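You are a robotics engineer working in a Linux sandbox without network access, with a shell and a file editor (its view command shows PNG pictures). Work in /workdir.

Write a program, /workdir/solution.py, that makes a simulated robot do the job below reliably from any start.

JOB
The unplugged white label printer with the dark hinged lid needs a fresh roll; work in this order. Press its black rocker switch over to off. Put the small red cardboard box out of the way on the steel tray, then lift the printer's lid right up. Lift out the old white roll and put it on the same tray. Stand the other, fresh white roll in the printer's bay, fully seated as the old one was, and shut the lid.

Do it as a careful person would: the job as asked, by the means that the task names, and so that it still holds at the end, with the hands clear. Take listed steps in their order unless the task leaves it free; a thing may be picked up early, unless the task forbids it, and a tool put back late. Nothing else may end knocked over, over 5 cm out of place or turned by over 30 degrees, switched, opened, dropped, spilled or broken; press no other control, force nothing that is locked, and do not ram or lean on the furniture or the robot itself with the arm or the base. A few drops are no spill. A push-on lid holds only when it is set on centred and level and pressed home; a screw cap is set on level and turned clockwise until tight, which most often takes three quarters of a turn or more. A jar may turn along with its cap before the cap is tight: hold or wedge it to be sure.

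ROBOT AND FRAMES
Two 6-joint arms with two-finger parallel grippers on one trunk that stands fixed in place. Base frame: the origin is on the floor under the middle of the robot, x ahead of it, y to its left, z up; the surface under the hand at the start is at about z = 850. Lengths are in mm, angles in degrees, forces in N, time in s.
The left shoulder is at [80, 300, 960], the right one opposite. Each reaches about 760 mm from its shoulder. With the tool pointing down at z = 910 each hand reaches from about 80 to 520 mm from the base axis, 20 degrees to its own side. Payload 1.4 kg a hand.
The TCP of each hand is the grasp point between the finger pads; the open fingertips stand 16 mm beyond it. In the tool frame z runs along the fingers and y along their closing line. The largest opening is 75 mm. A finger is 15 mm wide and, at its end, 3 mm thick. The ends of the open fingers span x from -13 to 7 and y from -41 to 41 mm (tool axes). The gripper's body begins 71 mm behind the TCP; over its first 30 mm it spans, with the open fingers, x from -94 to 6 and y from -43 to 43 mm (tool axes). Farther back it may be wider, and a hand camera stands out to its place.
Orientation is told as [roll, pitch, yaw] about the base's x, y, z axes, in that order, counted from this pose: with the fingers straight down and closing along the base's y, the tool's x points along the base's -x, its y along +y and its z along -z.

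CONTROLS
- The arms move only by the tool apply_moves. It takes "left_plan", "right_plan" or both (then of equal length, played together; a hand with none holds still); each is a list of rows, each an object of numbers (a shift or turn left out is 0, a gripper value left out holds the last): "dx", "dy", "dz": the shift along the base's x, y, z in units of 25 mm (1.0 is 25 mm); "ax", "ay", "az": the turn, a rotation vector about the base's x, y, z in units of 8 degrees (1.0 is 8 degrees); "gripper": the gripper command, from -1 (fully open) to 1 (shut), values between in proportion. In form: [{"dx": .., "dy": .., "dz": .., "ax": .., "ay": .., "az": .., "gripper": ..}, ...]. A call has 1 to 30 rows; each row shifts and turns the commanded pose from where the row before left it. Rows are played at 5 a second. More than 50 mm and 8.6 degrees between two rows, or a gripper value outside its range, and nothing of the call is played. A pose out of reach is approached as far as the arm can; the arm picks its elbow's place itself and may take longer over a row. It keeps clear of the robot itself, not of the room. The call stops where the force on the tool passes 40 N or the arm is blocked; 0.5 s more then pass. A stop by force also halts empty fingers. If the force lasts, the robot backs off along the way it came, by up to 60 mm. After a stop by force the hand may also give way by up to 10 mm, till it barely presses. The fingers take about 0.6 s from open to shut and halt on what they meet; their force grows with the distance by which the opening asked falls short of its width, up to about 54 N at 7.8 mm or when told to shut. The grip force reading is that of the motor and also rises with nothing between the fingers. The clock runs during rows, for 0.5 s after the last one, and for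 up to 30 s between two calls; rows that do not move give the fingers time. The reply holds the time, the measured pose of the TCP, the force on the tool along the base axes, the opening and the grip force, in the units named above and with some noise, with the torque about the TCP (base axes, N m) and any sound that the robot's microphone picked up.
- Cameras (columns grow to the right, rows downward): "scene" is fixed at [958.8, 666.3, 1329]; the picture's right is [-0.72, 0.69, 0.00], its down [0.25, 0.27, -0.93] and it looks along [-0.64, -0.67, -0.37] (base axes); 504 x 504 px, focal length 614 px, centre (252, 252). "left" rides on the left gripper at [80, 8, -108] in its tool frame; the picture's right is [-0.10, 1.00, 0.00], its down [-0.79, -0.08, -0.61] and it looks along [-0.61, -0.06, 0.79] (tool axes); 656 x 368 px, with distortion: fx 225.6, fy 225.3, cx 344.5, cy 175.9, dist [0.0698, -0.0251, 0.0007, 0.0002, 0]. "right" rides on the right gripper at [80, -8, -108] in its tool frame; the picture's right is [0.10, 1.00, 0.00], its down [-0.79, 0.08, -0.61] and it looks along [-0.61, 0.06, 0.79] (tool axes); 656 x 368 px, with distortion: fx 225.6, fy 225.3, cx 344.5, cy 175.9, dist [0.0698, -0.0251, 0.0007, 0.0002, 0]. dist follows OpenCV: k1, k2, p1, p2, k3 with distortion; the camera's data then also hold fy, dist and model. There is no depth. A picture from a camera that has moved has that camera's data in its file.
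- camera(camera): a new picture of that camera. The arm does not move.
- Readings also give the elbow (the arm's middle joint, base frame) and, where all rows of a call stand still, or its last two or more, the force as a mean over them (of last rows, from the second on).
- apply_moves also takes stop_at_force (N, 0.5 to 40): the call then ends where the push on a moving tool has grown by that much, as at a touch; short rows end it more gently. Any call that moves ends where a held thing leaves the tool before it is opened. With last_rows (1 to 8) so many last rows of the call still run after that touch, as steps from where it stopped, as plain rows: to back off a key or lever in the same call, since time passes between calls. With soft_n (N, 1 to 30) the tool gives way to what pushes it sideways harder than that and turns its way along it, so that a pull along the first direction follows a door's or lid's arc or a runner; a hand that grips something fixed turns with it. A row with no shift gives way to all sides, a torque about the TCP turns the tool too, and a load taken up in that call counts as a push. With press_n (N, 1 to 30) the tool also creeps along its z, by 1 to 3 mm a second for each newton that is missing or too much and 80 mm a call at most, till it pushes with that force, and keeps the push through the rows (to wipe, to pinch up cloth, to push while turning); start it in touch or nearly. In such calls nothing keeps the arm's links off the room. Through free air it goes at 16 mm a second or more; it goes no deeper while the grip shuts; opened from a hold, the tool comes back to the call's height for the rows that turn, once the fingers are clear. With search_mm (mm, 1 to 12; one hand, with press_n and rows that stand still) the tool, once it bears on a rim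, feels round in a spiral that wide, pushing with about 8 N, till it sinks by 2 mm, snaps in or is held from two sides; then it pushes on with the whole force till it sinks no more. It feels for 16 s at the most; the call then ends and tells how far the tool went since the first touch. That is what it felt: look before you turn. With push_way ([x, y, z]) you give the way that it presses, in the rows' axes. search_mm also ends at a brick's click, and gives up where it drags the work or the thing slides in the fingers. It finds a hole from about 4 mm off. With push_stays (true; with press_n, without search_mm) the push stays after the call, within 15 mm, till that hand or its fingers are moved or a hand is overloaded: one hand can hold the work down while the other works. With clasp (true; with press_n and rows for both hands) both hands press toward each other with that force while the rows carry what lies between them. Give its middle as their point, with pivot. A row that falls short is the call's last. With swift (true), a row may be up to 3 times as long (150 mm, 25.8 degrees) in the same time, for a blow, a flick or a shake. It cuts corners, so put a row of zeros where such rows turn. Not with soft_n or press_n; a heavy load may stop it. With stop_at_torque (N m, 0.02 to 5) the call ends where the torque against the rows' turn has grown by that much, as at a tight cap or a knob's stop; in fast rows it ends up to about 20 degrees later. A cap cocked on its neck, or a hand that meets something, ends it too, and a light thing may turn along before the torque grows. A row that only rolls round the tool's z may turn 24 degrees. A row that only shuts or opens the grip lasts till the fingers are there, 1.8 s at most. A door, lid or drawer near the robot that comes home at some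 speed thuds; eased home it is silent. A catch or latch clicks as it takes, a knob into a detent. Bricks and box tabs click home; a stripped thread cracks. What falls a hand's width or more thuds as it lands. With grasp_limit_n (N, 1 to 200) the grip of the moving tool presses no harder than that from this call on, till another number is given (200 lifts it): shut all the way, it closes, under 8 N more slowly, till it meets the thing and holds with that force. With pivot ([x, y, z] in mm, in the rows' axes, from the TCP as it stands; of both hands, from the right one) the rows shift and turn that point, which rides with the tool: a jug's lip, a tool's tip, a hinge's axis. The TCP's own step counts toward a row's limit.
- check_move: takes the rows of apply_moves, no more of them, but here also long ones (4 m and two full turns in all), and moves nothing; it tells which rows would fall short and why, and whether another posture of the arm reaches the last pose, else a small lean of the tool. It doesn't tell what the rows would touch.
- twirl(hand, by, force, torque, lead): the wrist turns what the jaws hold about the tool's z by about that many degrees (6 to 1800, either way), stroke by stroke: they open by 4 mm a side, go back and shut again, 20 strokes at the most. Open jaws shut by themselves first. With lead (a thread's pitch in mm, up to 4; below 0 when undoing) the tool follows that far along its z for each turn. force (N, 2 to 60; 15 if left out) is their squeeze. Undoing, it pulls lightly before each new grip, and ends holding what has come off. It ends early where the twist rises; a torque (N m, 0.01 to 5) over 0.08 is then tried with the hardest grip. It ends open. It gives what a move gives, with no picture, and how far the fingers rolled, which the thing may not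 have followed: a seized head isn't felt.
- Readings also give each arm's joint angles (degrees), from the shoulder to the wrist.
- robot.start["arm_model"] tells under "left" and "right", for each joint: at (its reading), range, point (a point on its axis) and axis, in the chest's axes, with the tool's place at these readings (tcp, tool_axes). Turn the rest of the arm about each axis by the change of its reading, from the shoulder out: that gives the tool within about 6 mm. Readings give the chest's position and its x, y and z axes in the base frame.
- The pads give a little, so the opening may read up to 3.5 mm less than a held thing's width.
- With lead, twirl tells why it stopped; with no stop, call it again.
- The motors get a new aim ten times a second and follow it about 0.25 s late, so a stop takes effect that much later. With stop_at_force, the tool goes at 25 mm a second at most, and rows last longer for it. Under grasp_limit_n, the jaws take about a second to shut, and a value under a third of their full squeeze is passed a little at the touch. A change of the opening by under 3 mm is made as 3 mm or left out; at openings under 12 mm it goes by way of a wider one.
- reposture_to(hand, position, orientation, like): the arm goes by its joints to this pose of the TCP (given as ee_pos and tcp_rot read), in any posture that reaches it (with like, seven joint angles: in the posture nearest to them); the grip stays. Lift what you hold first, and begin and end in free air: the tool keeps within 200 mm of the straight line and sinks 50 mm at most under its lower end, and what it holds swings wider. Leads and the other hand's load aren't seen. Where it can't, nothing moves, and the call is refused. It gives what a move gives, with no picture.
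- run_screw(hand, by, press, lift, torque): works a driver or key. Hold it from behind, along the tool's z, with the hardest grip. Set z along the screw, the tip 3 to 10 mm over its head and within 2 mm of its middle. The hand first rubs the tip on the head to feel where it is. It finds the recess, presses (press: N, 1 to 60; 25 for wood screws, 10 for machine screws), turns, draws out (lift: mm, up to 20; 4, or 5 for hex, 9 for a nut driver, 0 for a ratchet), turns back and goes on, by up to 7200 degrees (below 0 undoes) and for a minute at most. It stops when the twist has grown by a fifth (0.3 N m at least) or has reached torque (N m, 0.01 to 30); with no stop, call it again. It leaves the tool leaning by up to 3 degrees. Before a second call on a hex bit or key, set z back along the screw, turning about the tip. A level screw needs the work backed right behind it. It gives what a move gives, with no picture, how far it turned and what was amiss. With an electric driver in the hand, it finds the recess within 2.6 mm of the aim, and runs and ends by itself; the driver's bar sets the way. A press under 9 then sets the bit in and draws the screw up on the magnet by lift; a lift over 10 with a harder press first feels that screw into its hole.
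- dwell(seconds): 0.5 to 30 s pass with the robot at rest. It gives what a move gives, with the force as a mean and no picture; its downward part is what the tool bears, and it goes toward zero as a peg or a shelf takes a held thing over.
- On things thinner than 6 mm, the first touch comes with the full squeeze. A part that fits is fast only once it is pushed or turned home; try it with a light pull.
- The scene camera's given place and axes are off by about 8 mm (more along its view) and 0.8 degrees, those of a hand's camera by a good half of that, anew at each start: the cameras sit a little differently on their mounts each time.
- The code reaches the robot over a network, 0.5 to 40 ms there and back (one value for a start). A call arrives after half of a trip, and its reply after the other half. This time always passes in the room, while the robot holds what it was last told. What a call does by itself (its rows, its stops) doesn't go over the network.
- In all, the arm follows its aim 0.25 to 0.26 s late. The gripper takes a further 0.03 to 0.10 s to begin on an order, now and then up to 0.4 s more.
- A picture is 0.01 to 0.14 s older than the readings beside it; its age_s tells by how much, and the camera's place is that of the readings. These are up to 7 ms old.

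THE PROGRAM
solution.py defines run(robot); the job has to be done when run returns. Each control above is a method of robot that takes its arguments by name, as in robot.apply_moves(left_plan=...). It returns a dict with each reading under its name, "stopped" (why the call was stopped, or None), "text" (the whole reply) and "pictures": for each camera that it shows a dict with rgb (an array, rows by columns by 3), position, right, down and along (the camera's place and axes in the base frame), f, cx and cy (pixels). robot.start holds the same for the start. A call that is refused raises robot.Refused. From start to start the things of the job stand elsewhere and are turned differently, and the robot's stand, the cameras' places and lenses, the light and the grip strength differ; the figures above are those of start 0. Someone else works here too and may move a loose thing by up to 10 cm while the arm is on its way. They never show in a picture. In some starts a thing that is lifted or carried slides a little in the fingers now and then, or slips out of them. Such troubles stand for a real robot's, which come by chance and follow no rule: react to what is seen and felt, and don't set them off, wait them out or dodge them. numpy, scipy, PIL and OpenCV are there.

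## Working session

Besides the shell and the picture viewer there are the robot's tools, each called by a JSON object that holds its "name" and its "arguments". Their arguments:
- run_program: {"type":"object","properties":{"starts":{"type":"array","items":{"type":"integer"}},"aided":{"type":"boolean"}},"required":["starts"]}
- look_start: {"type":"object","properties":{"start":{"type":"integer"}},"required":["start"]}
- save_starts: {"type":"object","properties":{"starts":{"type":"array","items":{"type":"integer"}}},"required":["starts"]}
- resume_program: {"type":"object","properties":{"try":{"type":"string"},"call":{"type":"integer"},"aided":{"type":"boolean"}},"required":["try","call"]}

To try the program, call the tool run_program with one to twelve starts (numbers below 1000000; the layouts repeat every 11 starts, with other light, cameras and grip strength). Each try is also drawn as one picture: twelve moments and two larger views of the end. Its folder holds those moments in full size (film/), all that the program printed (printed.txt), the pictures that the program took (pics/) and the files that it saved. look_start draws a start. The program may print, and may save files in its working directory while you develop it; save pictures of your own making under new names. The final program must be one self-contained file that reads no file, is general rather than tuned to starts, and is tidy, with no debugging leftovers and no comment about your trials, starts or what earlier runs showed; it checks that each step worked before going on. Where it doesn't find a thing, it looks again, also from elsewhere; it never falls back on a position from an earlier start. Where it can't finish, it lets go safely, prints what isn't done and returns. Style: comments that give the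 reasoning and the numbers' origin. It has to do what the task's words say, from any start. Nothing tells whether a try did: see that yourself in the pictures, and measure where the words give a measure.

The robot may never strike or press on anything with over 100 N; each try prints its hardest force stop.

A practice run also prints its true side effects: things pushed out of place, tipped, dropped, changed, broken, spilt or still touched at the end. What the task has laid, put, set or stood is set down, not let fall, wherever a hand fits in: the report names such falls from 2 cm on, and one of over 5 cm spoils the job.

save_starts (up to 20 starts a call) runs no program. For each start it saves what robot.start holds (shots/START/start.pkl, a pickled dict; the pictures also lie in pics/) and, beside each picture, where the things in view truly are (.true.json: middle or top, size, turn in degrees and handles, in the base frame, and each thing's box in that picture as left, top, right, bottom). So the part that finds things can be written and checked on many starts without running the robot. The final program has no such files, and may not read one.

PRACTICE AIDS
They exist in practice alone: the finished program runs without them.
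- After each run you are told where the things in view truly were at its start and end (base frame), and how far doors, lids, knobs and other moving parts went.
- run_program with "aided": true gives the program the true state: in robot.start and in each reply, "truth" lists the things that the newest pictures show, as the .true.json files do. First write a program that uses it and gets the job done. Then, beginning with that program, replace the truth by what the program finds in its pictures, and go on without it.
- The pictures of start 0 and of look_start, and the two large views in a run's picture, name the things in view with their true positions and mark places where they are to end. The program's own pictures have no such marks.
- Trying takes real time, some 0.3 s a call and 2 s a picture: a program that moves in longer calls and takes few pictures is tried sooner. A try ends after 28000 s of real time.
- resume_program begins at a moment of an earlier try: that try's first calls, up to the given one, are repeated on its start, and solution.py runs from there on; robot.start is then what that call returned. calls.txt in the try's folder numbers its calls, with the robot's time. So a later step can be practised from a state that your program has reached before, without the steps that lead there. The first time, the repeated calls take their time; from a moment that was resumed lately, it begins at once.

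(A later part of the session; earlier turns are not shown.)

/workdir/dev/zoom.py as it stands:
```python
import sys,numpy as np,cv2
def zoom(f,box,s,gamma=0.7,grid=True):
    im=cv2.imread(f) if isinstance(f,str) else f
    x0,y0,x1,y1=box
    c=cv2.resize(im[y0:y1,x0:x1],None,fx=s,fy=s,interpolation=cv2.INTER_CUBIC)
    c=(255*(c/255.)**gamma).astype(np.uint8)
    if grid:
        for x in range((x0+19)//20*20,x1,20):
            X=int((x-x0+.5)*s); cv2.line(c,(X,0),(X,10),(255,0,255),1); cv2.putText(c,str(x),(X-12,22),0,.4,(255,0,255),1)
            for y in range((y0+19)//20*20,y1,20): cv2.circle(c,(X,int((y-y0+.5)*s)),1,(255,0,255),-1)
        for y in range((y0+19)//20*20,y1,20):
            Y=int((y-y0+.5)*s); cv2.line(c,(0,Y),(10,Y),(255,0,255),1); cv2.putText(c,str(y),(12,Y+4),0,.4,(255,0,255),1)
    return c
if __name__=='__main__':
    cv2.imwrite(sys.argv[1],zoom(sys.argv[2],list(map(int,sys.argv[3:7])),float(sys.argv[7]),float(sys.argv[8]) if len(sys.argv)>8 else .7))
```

View /workdir/pics/z1.png

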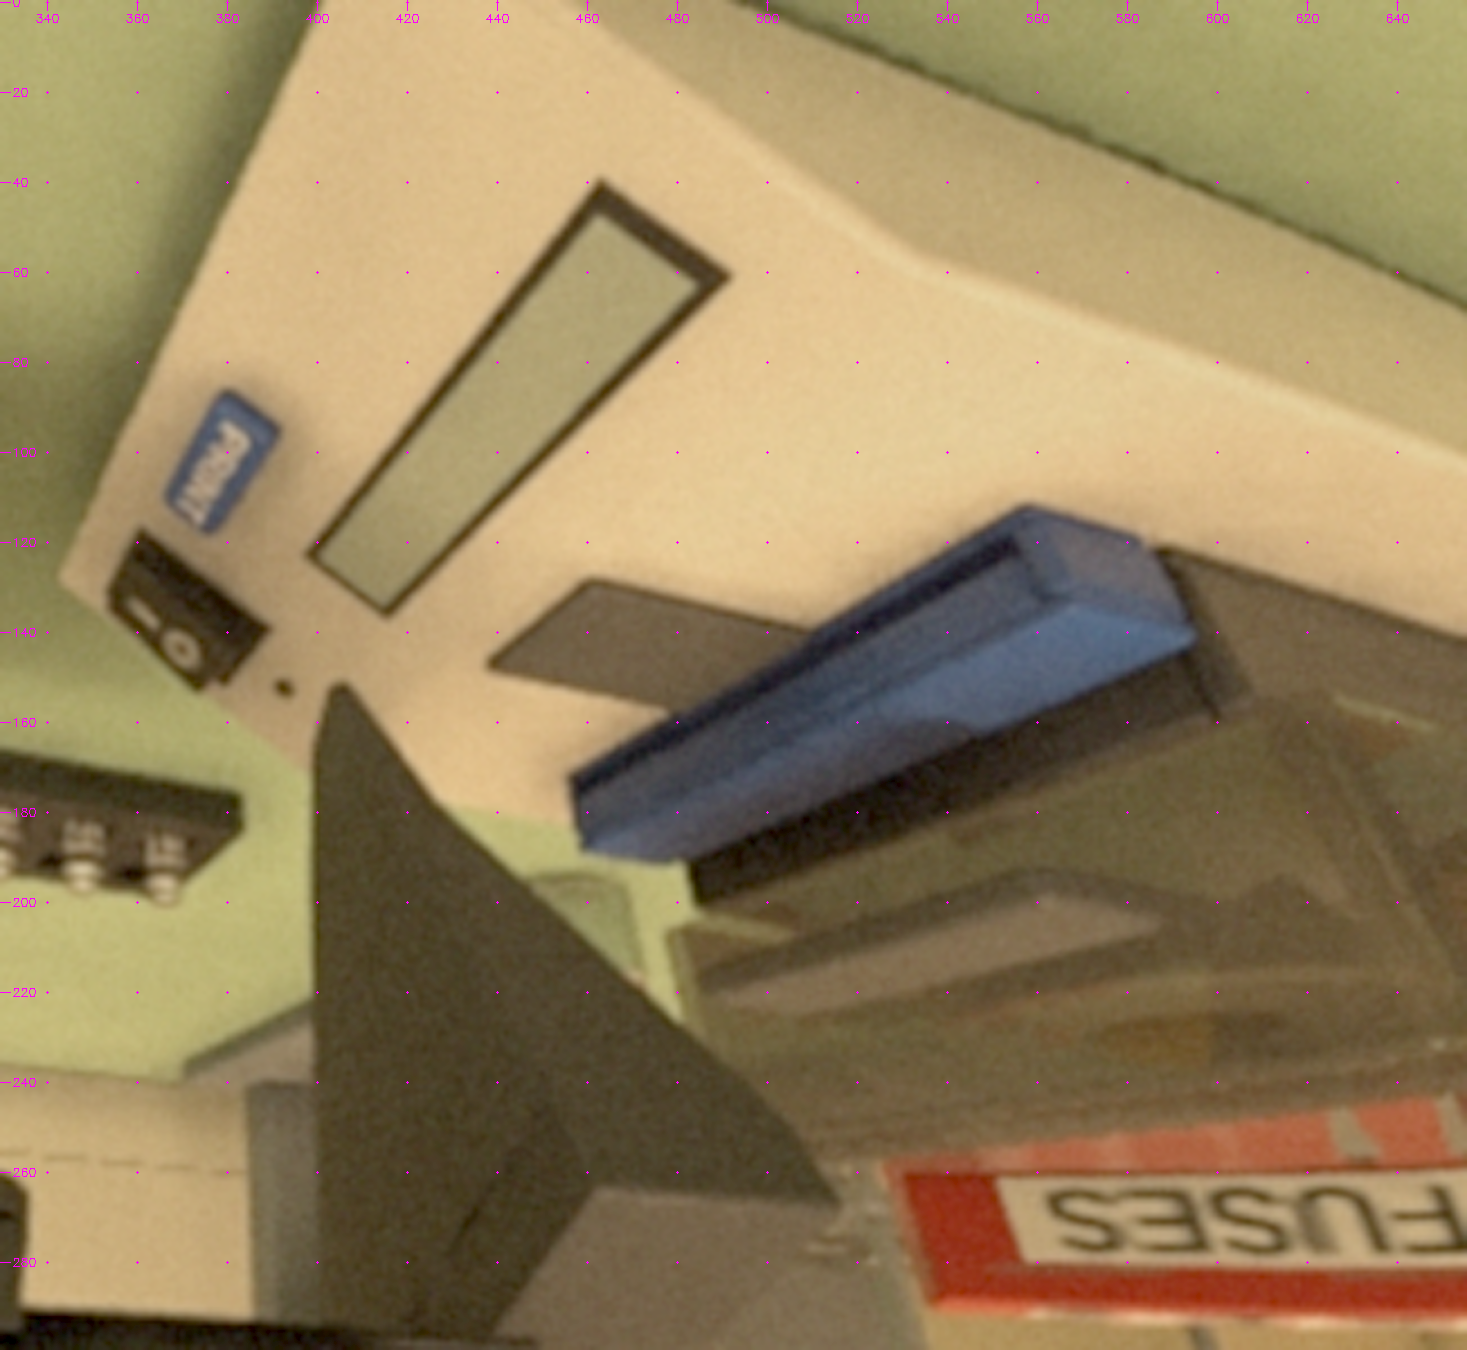

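View /workdir/pics/z2.png

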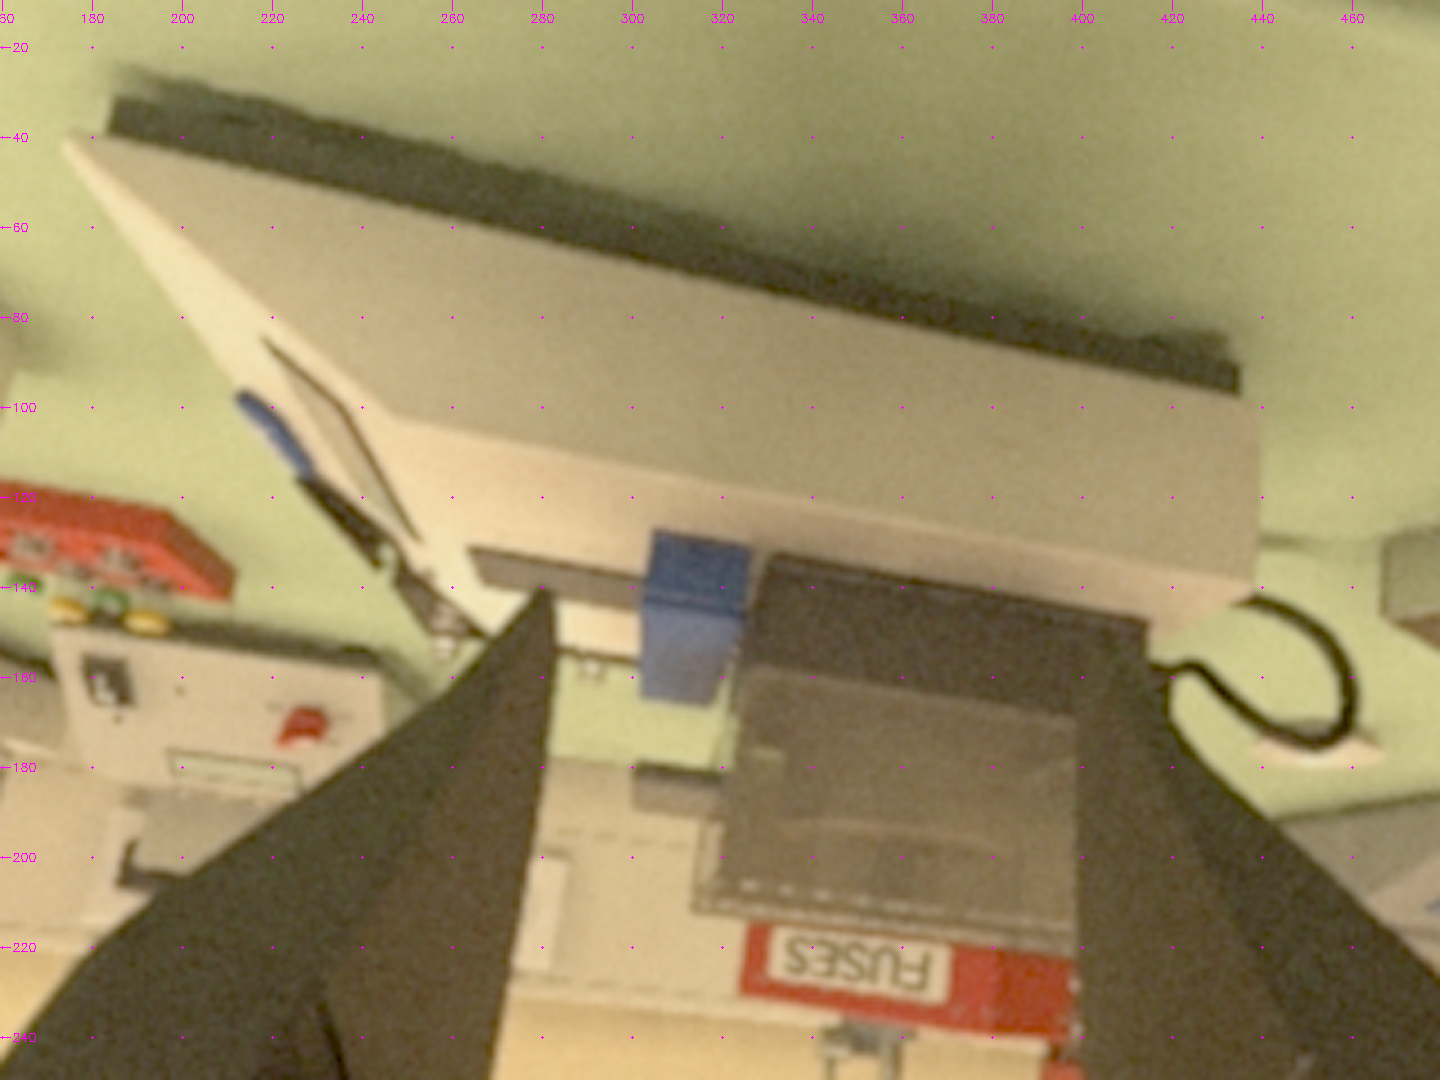

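View /workdir/pics/z3.png

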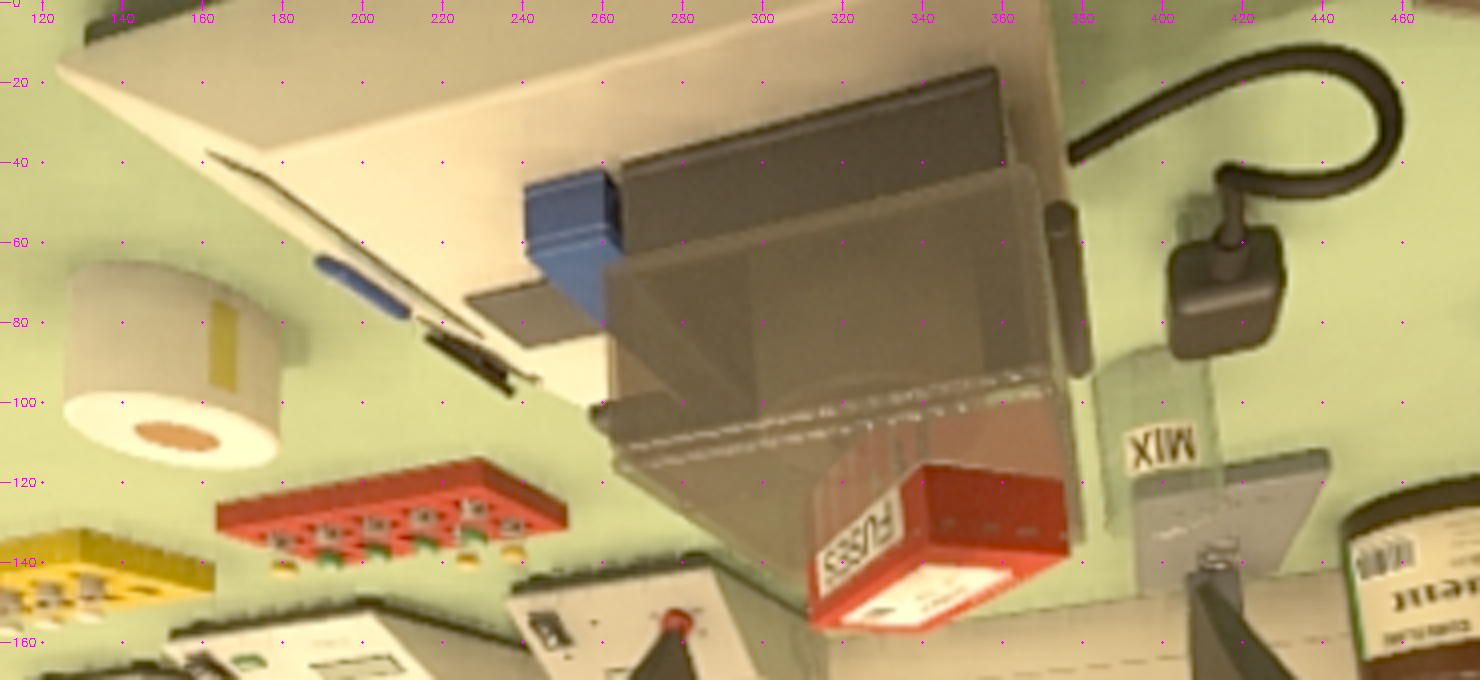

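View /workdir/pics/z4.png

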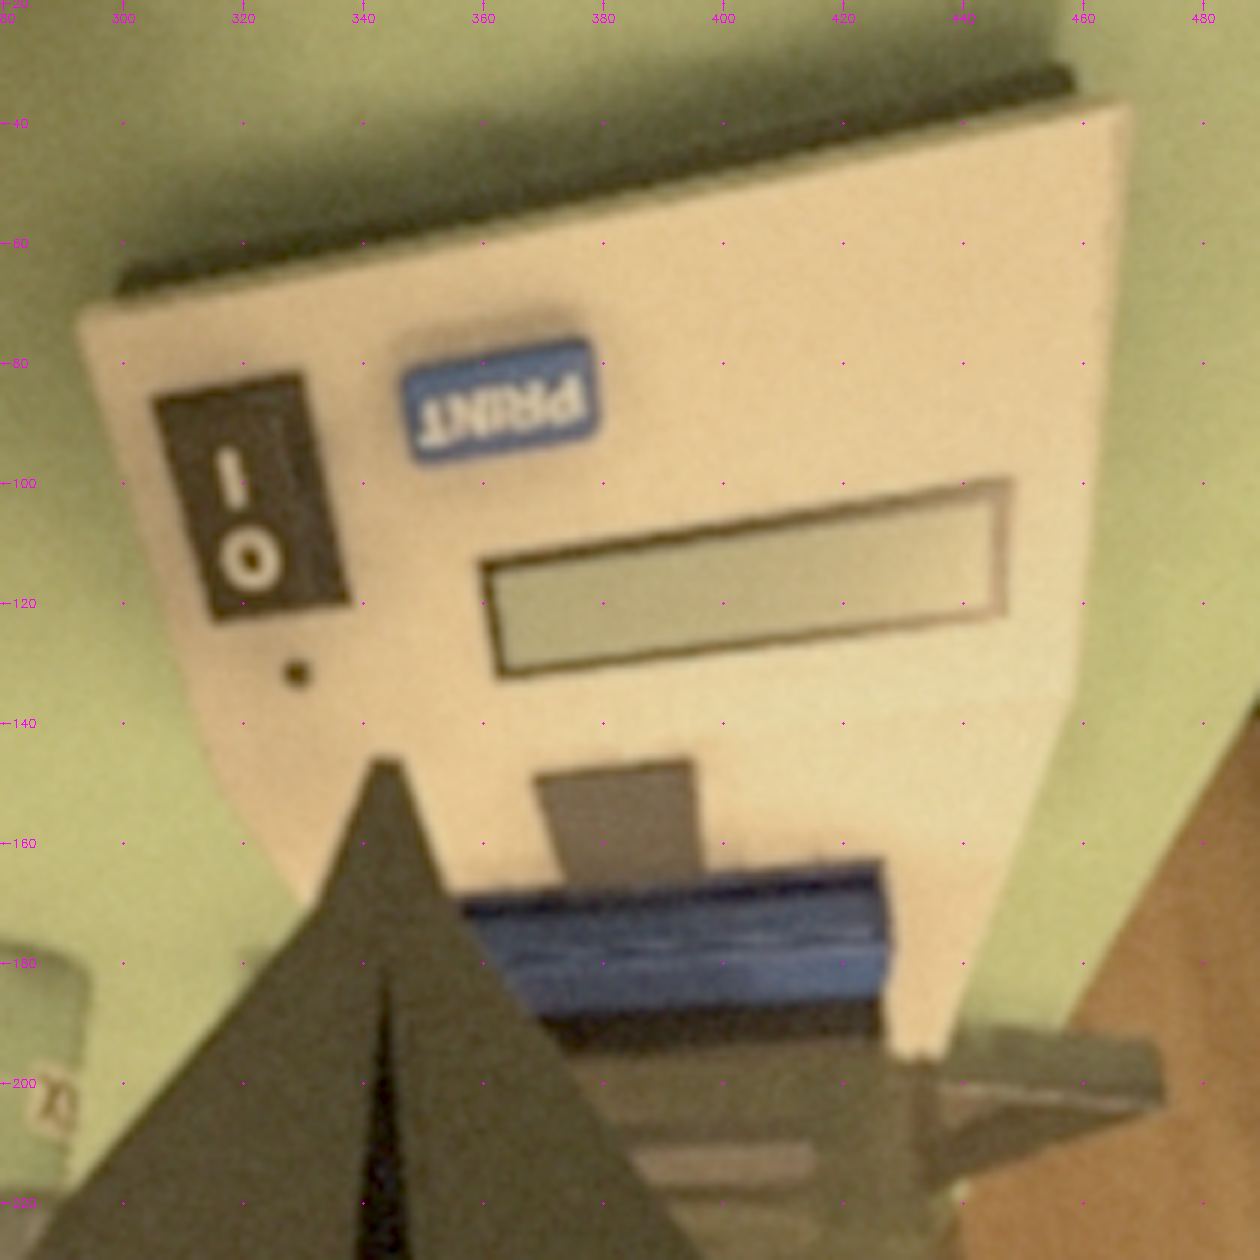

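```bash
cd /workdir/dev; cat > ba0.py <<'EOF'
import numpy as np, json, cv2
from scipy.optimize import least_squares
from scipy.spatial.transform import Rotation as Rot
np.set_printoptions(precision=1,suppress=True,linewidth=200)
D='../runs/004_start3/pics/'
par=dict(zn=20,zb=16,yk=-49,zt=56,lx0=-45,lx1=15,ls0=35,ls1=55,sx0=32,sx1=52,ss0=8,ss1=38,ledx=42,leds=48,stx=12,sty=-35,hx=38,hy0=-5,hy1=13,hz=70,bx=39,by0=16,by1=94,
 Lx=43,Ly0=10,Ly1=98,Lz0=81,tx=25,ty=-5,tz0=97,tz1=103,ox=42,os=27,on=5,kx=8,ks=16,kn=3)
def pts(p):
    g=type('P',(),p)
    u=np.array([0,g.yk+105,g.zt-g.zn]);u=u/np.linalg.norm(u);n=np.array([0,-u[2],u[1]])
    pan=lambda x,s,h=0.5:np.array([x,-105,g.zn])+s*u+h*n
    return dict(nose_p=[60,-105,g.zn],nose_m=[-60,-105,g.zn],noseb_m=[-60,-105,g.zb],knee_m=[-60,g.yk,g.zt],back_m=[-60,105,g.zt],backb_m=[-60,105,g.zb],
     lcd_lp=pan(g.lx1,g.ls0),lcd_lm=pan(g.lx0,g.ls0),lcd_um=pan(g.lx0,g.ls1),lcd_up=pan(g.lx1,g.ls1),
     sw_lp=pan(g.sx1,g.ss0,1),sw_lm=pan(g.sx0,g.ss0,0),sw_um=pan(g.sx0,g.ss1,0),sw_up=pan(g.sx1,g.ss1,1),led=pan(g.ledx,g.leds),O=pan(g.ox,g.os,g.on),key=pan(g.kx,g.ks,g.kn),
     st_p=[g.stx,g.sty,g.zt],st_m=[-g.stx,g.sty,g.zt],
     h_bfm=[-g.hx,g.hy0,g.zt],h_bbm=[-g.hx,g.hy1,g.zt],h_tfm=[-g.hx,g.hy0,g.hz],h_tbm=[-g.hx,g.hy1,g.hz],h_bfp=[g.hx,g.hy0,g.zt],h_tfp=[g.hx,g.hy0,g.hz],h_tbp=[g.hx,g.hy1,g.hz],
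     b_fm=[-g.bx,g.by0,g.zt],b_bm=[-g.bx,g.by1,g.zt],
     L_bfm=[-g.Lx,g.Ly0,g.Lz0],L_bfp=[g.Lx,g.Ly0,g.Lz0],L_bbm=[-g.Lx,g.Ly1,g.Lz0],L_tfm=[-g.Lx,g.Ly0,125],L_tbm=[-g.Lx,g.Ly1,125],L_tbp=[g.Lx,g.Ly1,125],
     t_bfm=[-g.tx,g.ty,g.tz0],t_tfm=[-g.tx,g.ty,g.tz1],t_tfp=[g.tx,g.ty,g.tz1])
obs={'018_right':dict(nose_p=(292.5,72.5),nose_m=(468.2,37),lcd_lp=(359.2,112.5),lcd_lm=(448.3,99),lcd_um=(447.5,122.3),lcd_up=(362.3,133.2),sw_lp=(304.5,86),sw_lm=(329.7,81.3),sw_um=(338,120.2),sw_up=(315,123.5),led=(329,131.7),O=(321.3,112.5),st_p=(368.2,148.7),st_m=(395.2,146),h_bfm=(426.7,162.5),knee_m=(458.8,136.2),key=(362.8,86.5)),
'021_right':dict(nose_p=(342.8,127.9),lcd_lm=(462.6,38.8),lcd_um=(492.4,60.8),lcd_up=(415.3,137.1),lcd_lp=(397.1,122.4),led=(392.4,152.4),O=(369.7,143.7),sw_lm=(360.6,116.8),sw_um=(389.9,139.3),st_m=(460.6,127.9),st_p=(437.5,147.3),h_bfm=(557.3,111.3),h_bbm=(583.5,119.7),h_tbm=(595.3,140.6),h_tfm=(566.8,132.4),h_bfp=(455.9,172.2),h_tfp=(458.4,188.2),b_fm=(588.4,120.8),knee_m=(532.8,56.6),t_bfm=(558.4,192.8),t_tfm=(560.6,197.7),L_bfp=(477.9,206.2),L_bfm=(618.4,152.8),key=(378,103)),
'030_right':dict(nose_m=(173.5,41.9),noseb_m=(176.2,38.4),knee_m=(246.6,102.2),back_m=(439.1,139.1),backb_m=(439.5,98.8),h_bfm=(304.6,127.1),h_bbm=(326.4,129.9),h_tfm=(302.4,143.5),h_tbm=(325.1,146.2),h_tfp=(301.7,165.1),h_tbp=(318.4,166.6),b_fm=(330.2,132.2),b_bm=(414.4,147.3),st_m=(263.5,130.8),st_p=(266.2,139.5),t_bfm=(300.2,179.1),t_tfp=(300.2,189.1),L_tfm=(313.5,211.7)),
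'044_left':dict(nose_m=(123.5,16.5),knee_m=(175,37),h_bfm=(240.5,46),h_bbm=(261.5,41.8),h_tfm=(241.2,63.2),b_fm=(264.8,40.2),b_bm=(359,16),L_bfm=(260.8,65.5),L_bbm=(368.2,40),L_tfm=(262.8,116),L_tbm=(377,96.5),L_tbp=(380.8,135.2),st_m=(225,74.2),st_p=(241.2,86.5),t_tfm=(256.5,102.5))}
P0=np.array([520,-90,850.])
cams={k:json.load(open(D+k+'.json')) for k in obs}
def proj(c,d,X):
    R=Rot.from_rotvec(d[:3],degrees=True).as_matrix()@np.array([c['right'],c['down'],c['along']]).T
    Y=(X+P0-np.array(c['position'])-d[3:])@R
    return cv2.projectPoints(Y,np.zeros(3),np.zeros(3),np.array([[c['f'],0,c['cx']],[0,c['fy'],c['cy']],[0,0,1]]),np.array(c['dist']))[0][:,0]
keys=list(par)
def res(x):
    M=pts(dict(zip(keys,x))); out=[(x[:len(keys)]-np.array(list(par.values())))*.01]
    for i,k in enumerate(obs):
        d=x[len(keys)+6*i:][:6]
        out.append((proj(cams[k],d,np.array([M[n] for n in obs[k]],float))-np.array(list(obs[k].values()))).ravel())
    return np.concatenate(out)
r=least_squares(res,np.r_[list(par.values()),np.zeros(24)],loss='soft_l1')
print({k:round(float(v),1) for k,v in zip(keys,r.x)}); print(r.x[len(keys):].reshape(-1,6)); print(np.sqrt(np.mean(r.fun**2)))
M=pts(dict(zip(keys,r.x))); print(M['key'],M['O'])
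EOF
python3 ba0.py
```

```text
{'zn': 18.2, 'zb': 15.2, 'yk': -50.3, 'zt': 54.4, 'lx0': -50.6, 'lx1': 14.1, 'ls0': 36.3, 'ls1': 53.8, 'sx0': 32.7, 'sx1': 52.7, 'ss0': 9.9, 'ss1': 40.0, 'ledx': 42.3, 'leds': 48.6, 'stx': 11.5, 'sty': -45.3, 'hx': 39.0, 'hy0': -7.5, 'hy1': 11.9, 'hz': 69.1, 'bx': 39.0, 'by0': 15.2, 'by1': 95.5, 'Lx': 44.2, 'Ly0': 12.7, 'Ly1': 101.3, 'Lz0': 80.3, 'tx': 23.9, 'ty': -4.6, 'tz0': 96.9, 'tz1': 99.5, 'ox': 42.1, 'os': 29.4, 'on': 8.8, 'kx': 8.2, 'ks': 17.0, 'kn': 3.4}
[[-1.2  1.9  1.   2.4  0.2  1.7]
 [-1.4  3.1  0.7  4.1 -3.3  0.9]
 [-3.1  4.5  1.   6.4 -7.9  4. ]
 [ 1.6  2.   2.5  8.2 -7.5 -0.2]]
0.5201250258206663
[  8.2 -92.7  30.3] [ 42.1 -85.3  41.7]
```

```bash
cd /workdir; python3 dev/zoom.py pics/z1.png shots/7/pics/000_right.png 110 110 530 368 3.6 0.45; python3 dev/zoom.py pics/z2.png runs/004_start3/pics/046_left.png 200 130 480 368 4 0.45; python3 dev/zoom.py pics/z3.png shots/10/pics/000_scene.png 0 200 260 470 5 0.45;  python3 dev/zoom.py pics/z4.png shots/0/pics/000_scene.png 320 180 504 400 5 0.45
```

```text
(no output)
```

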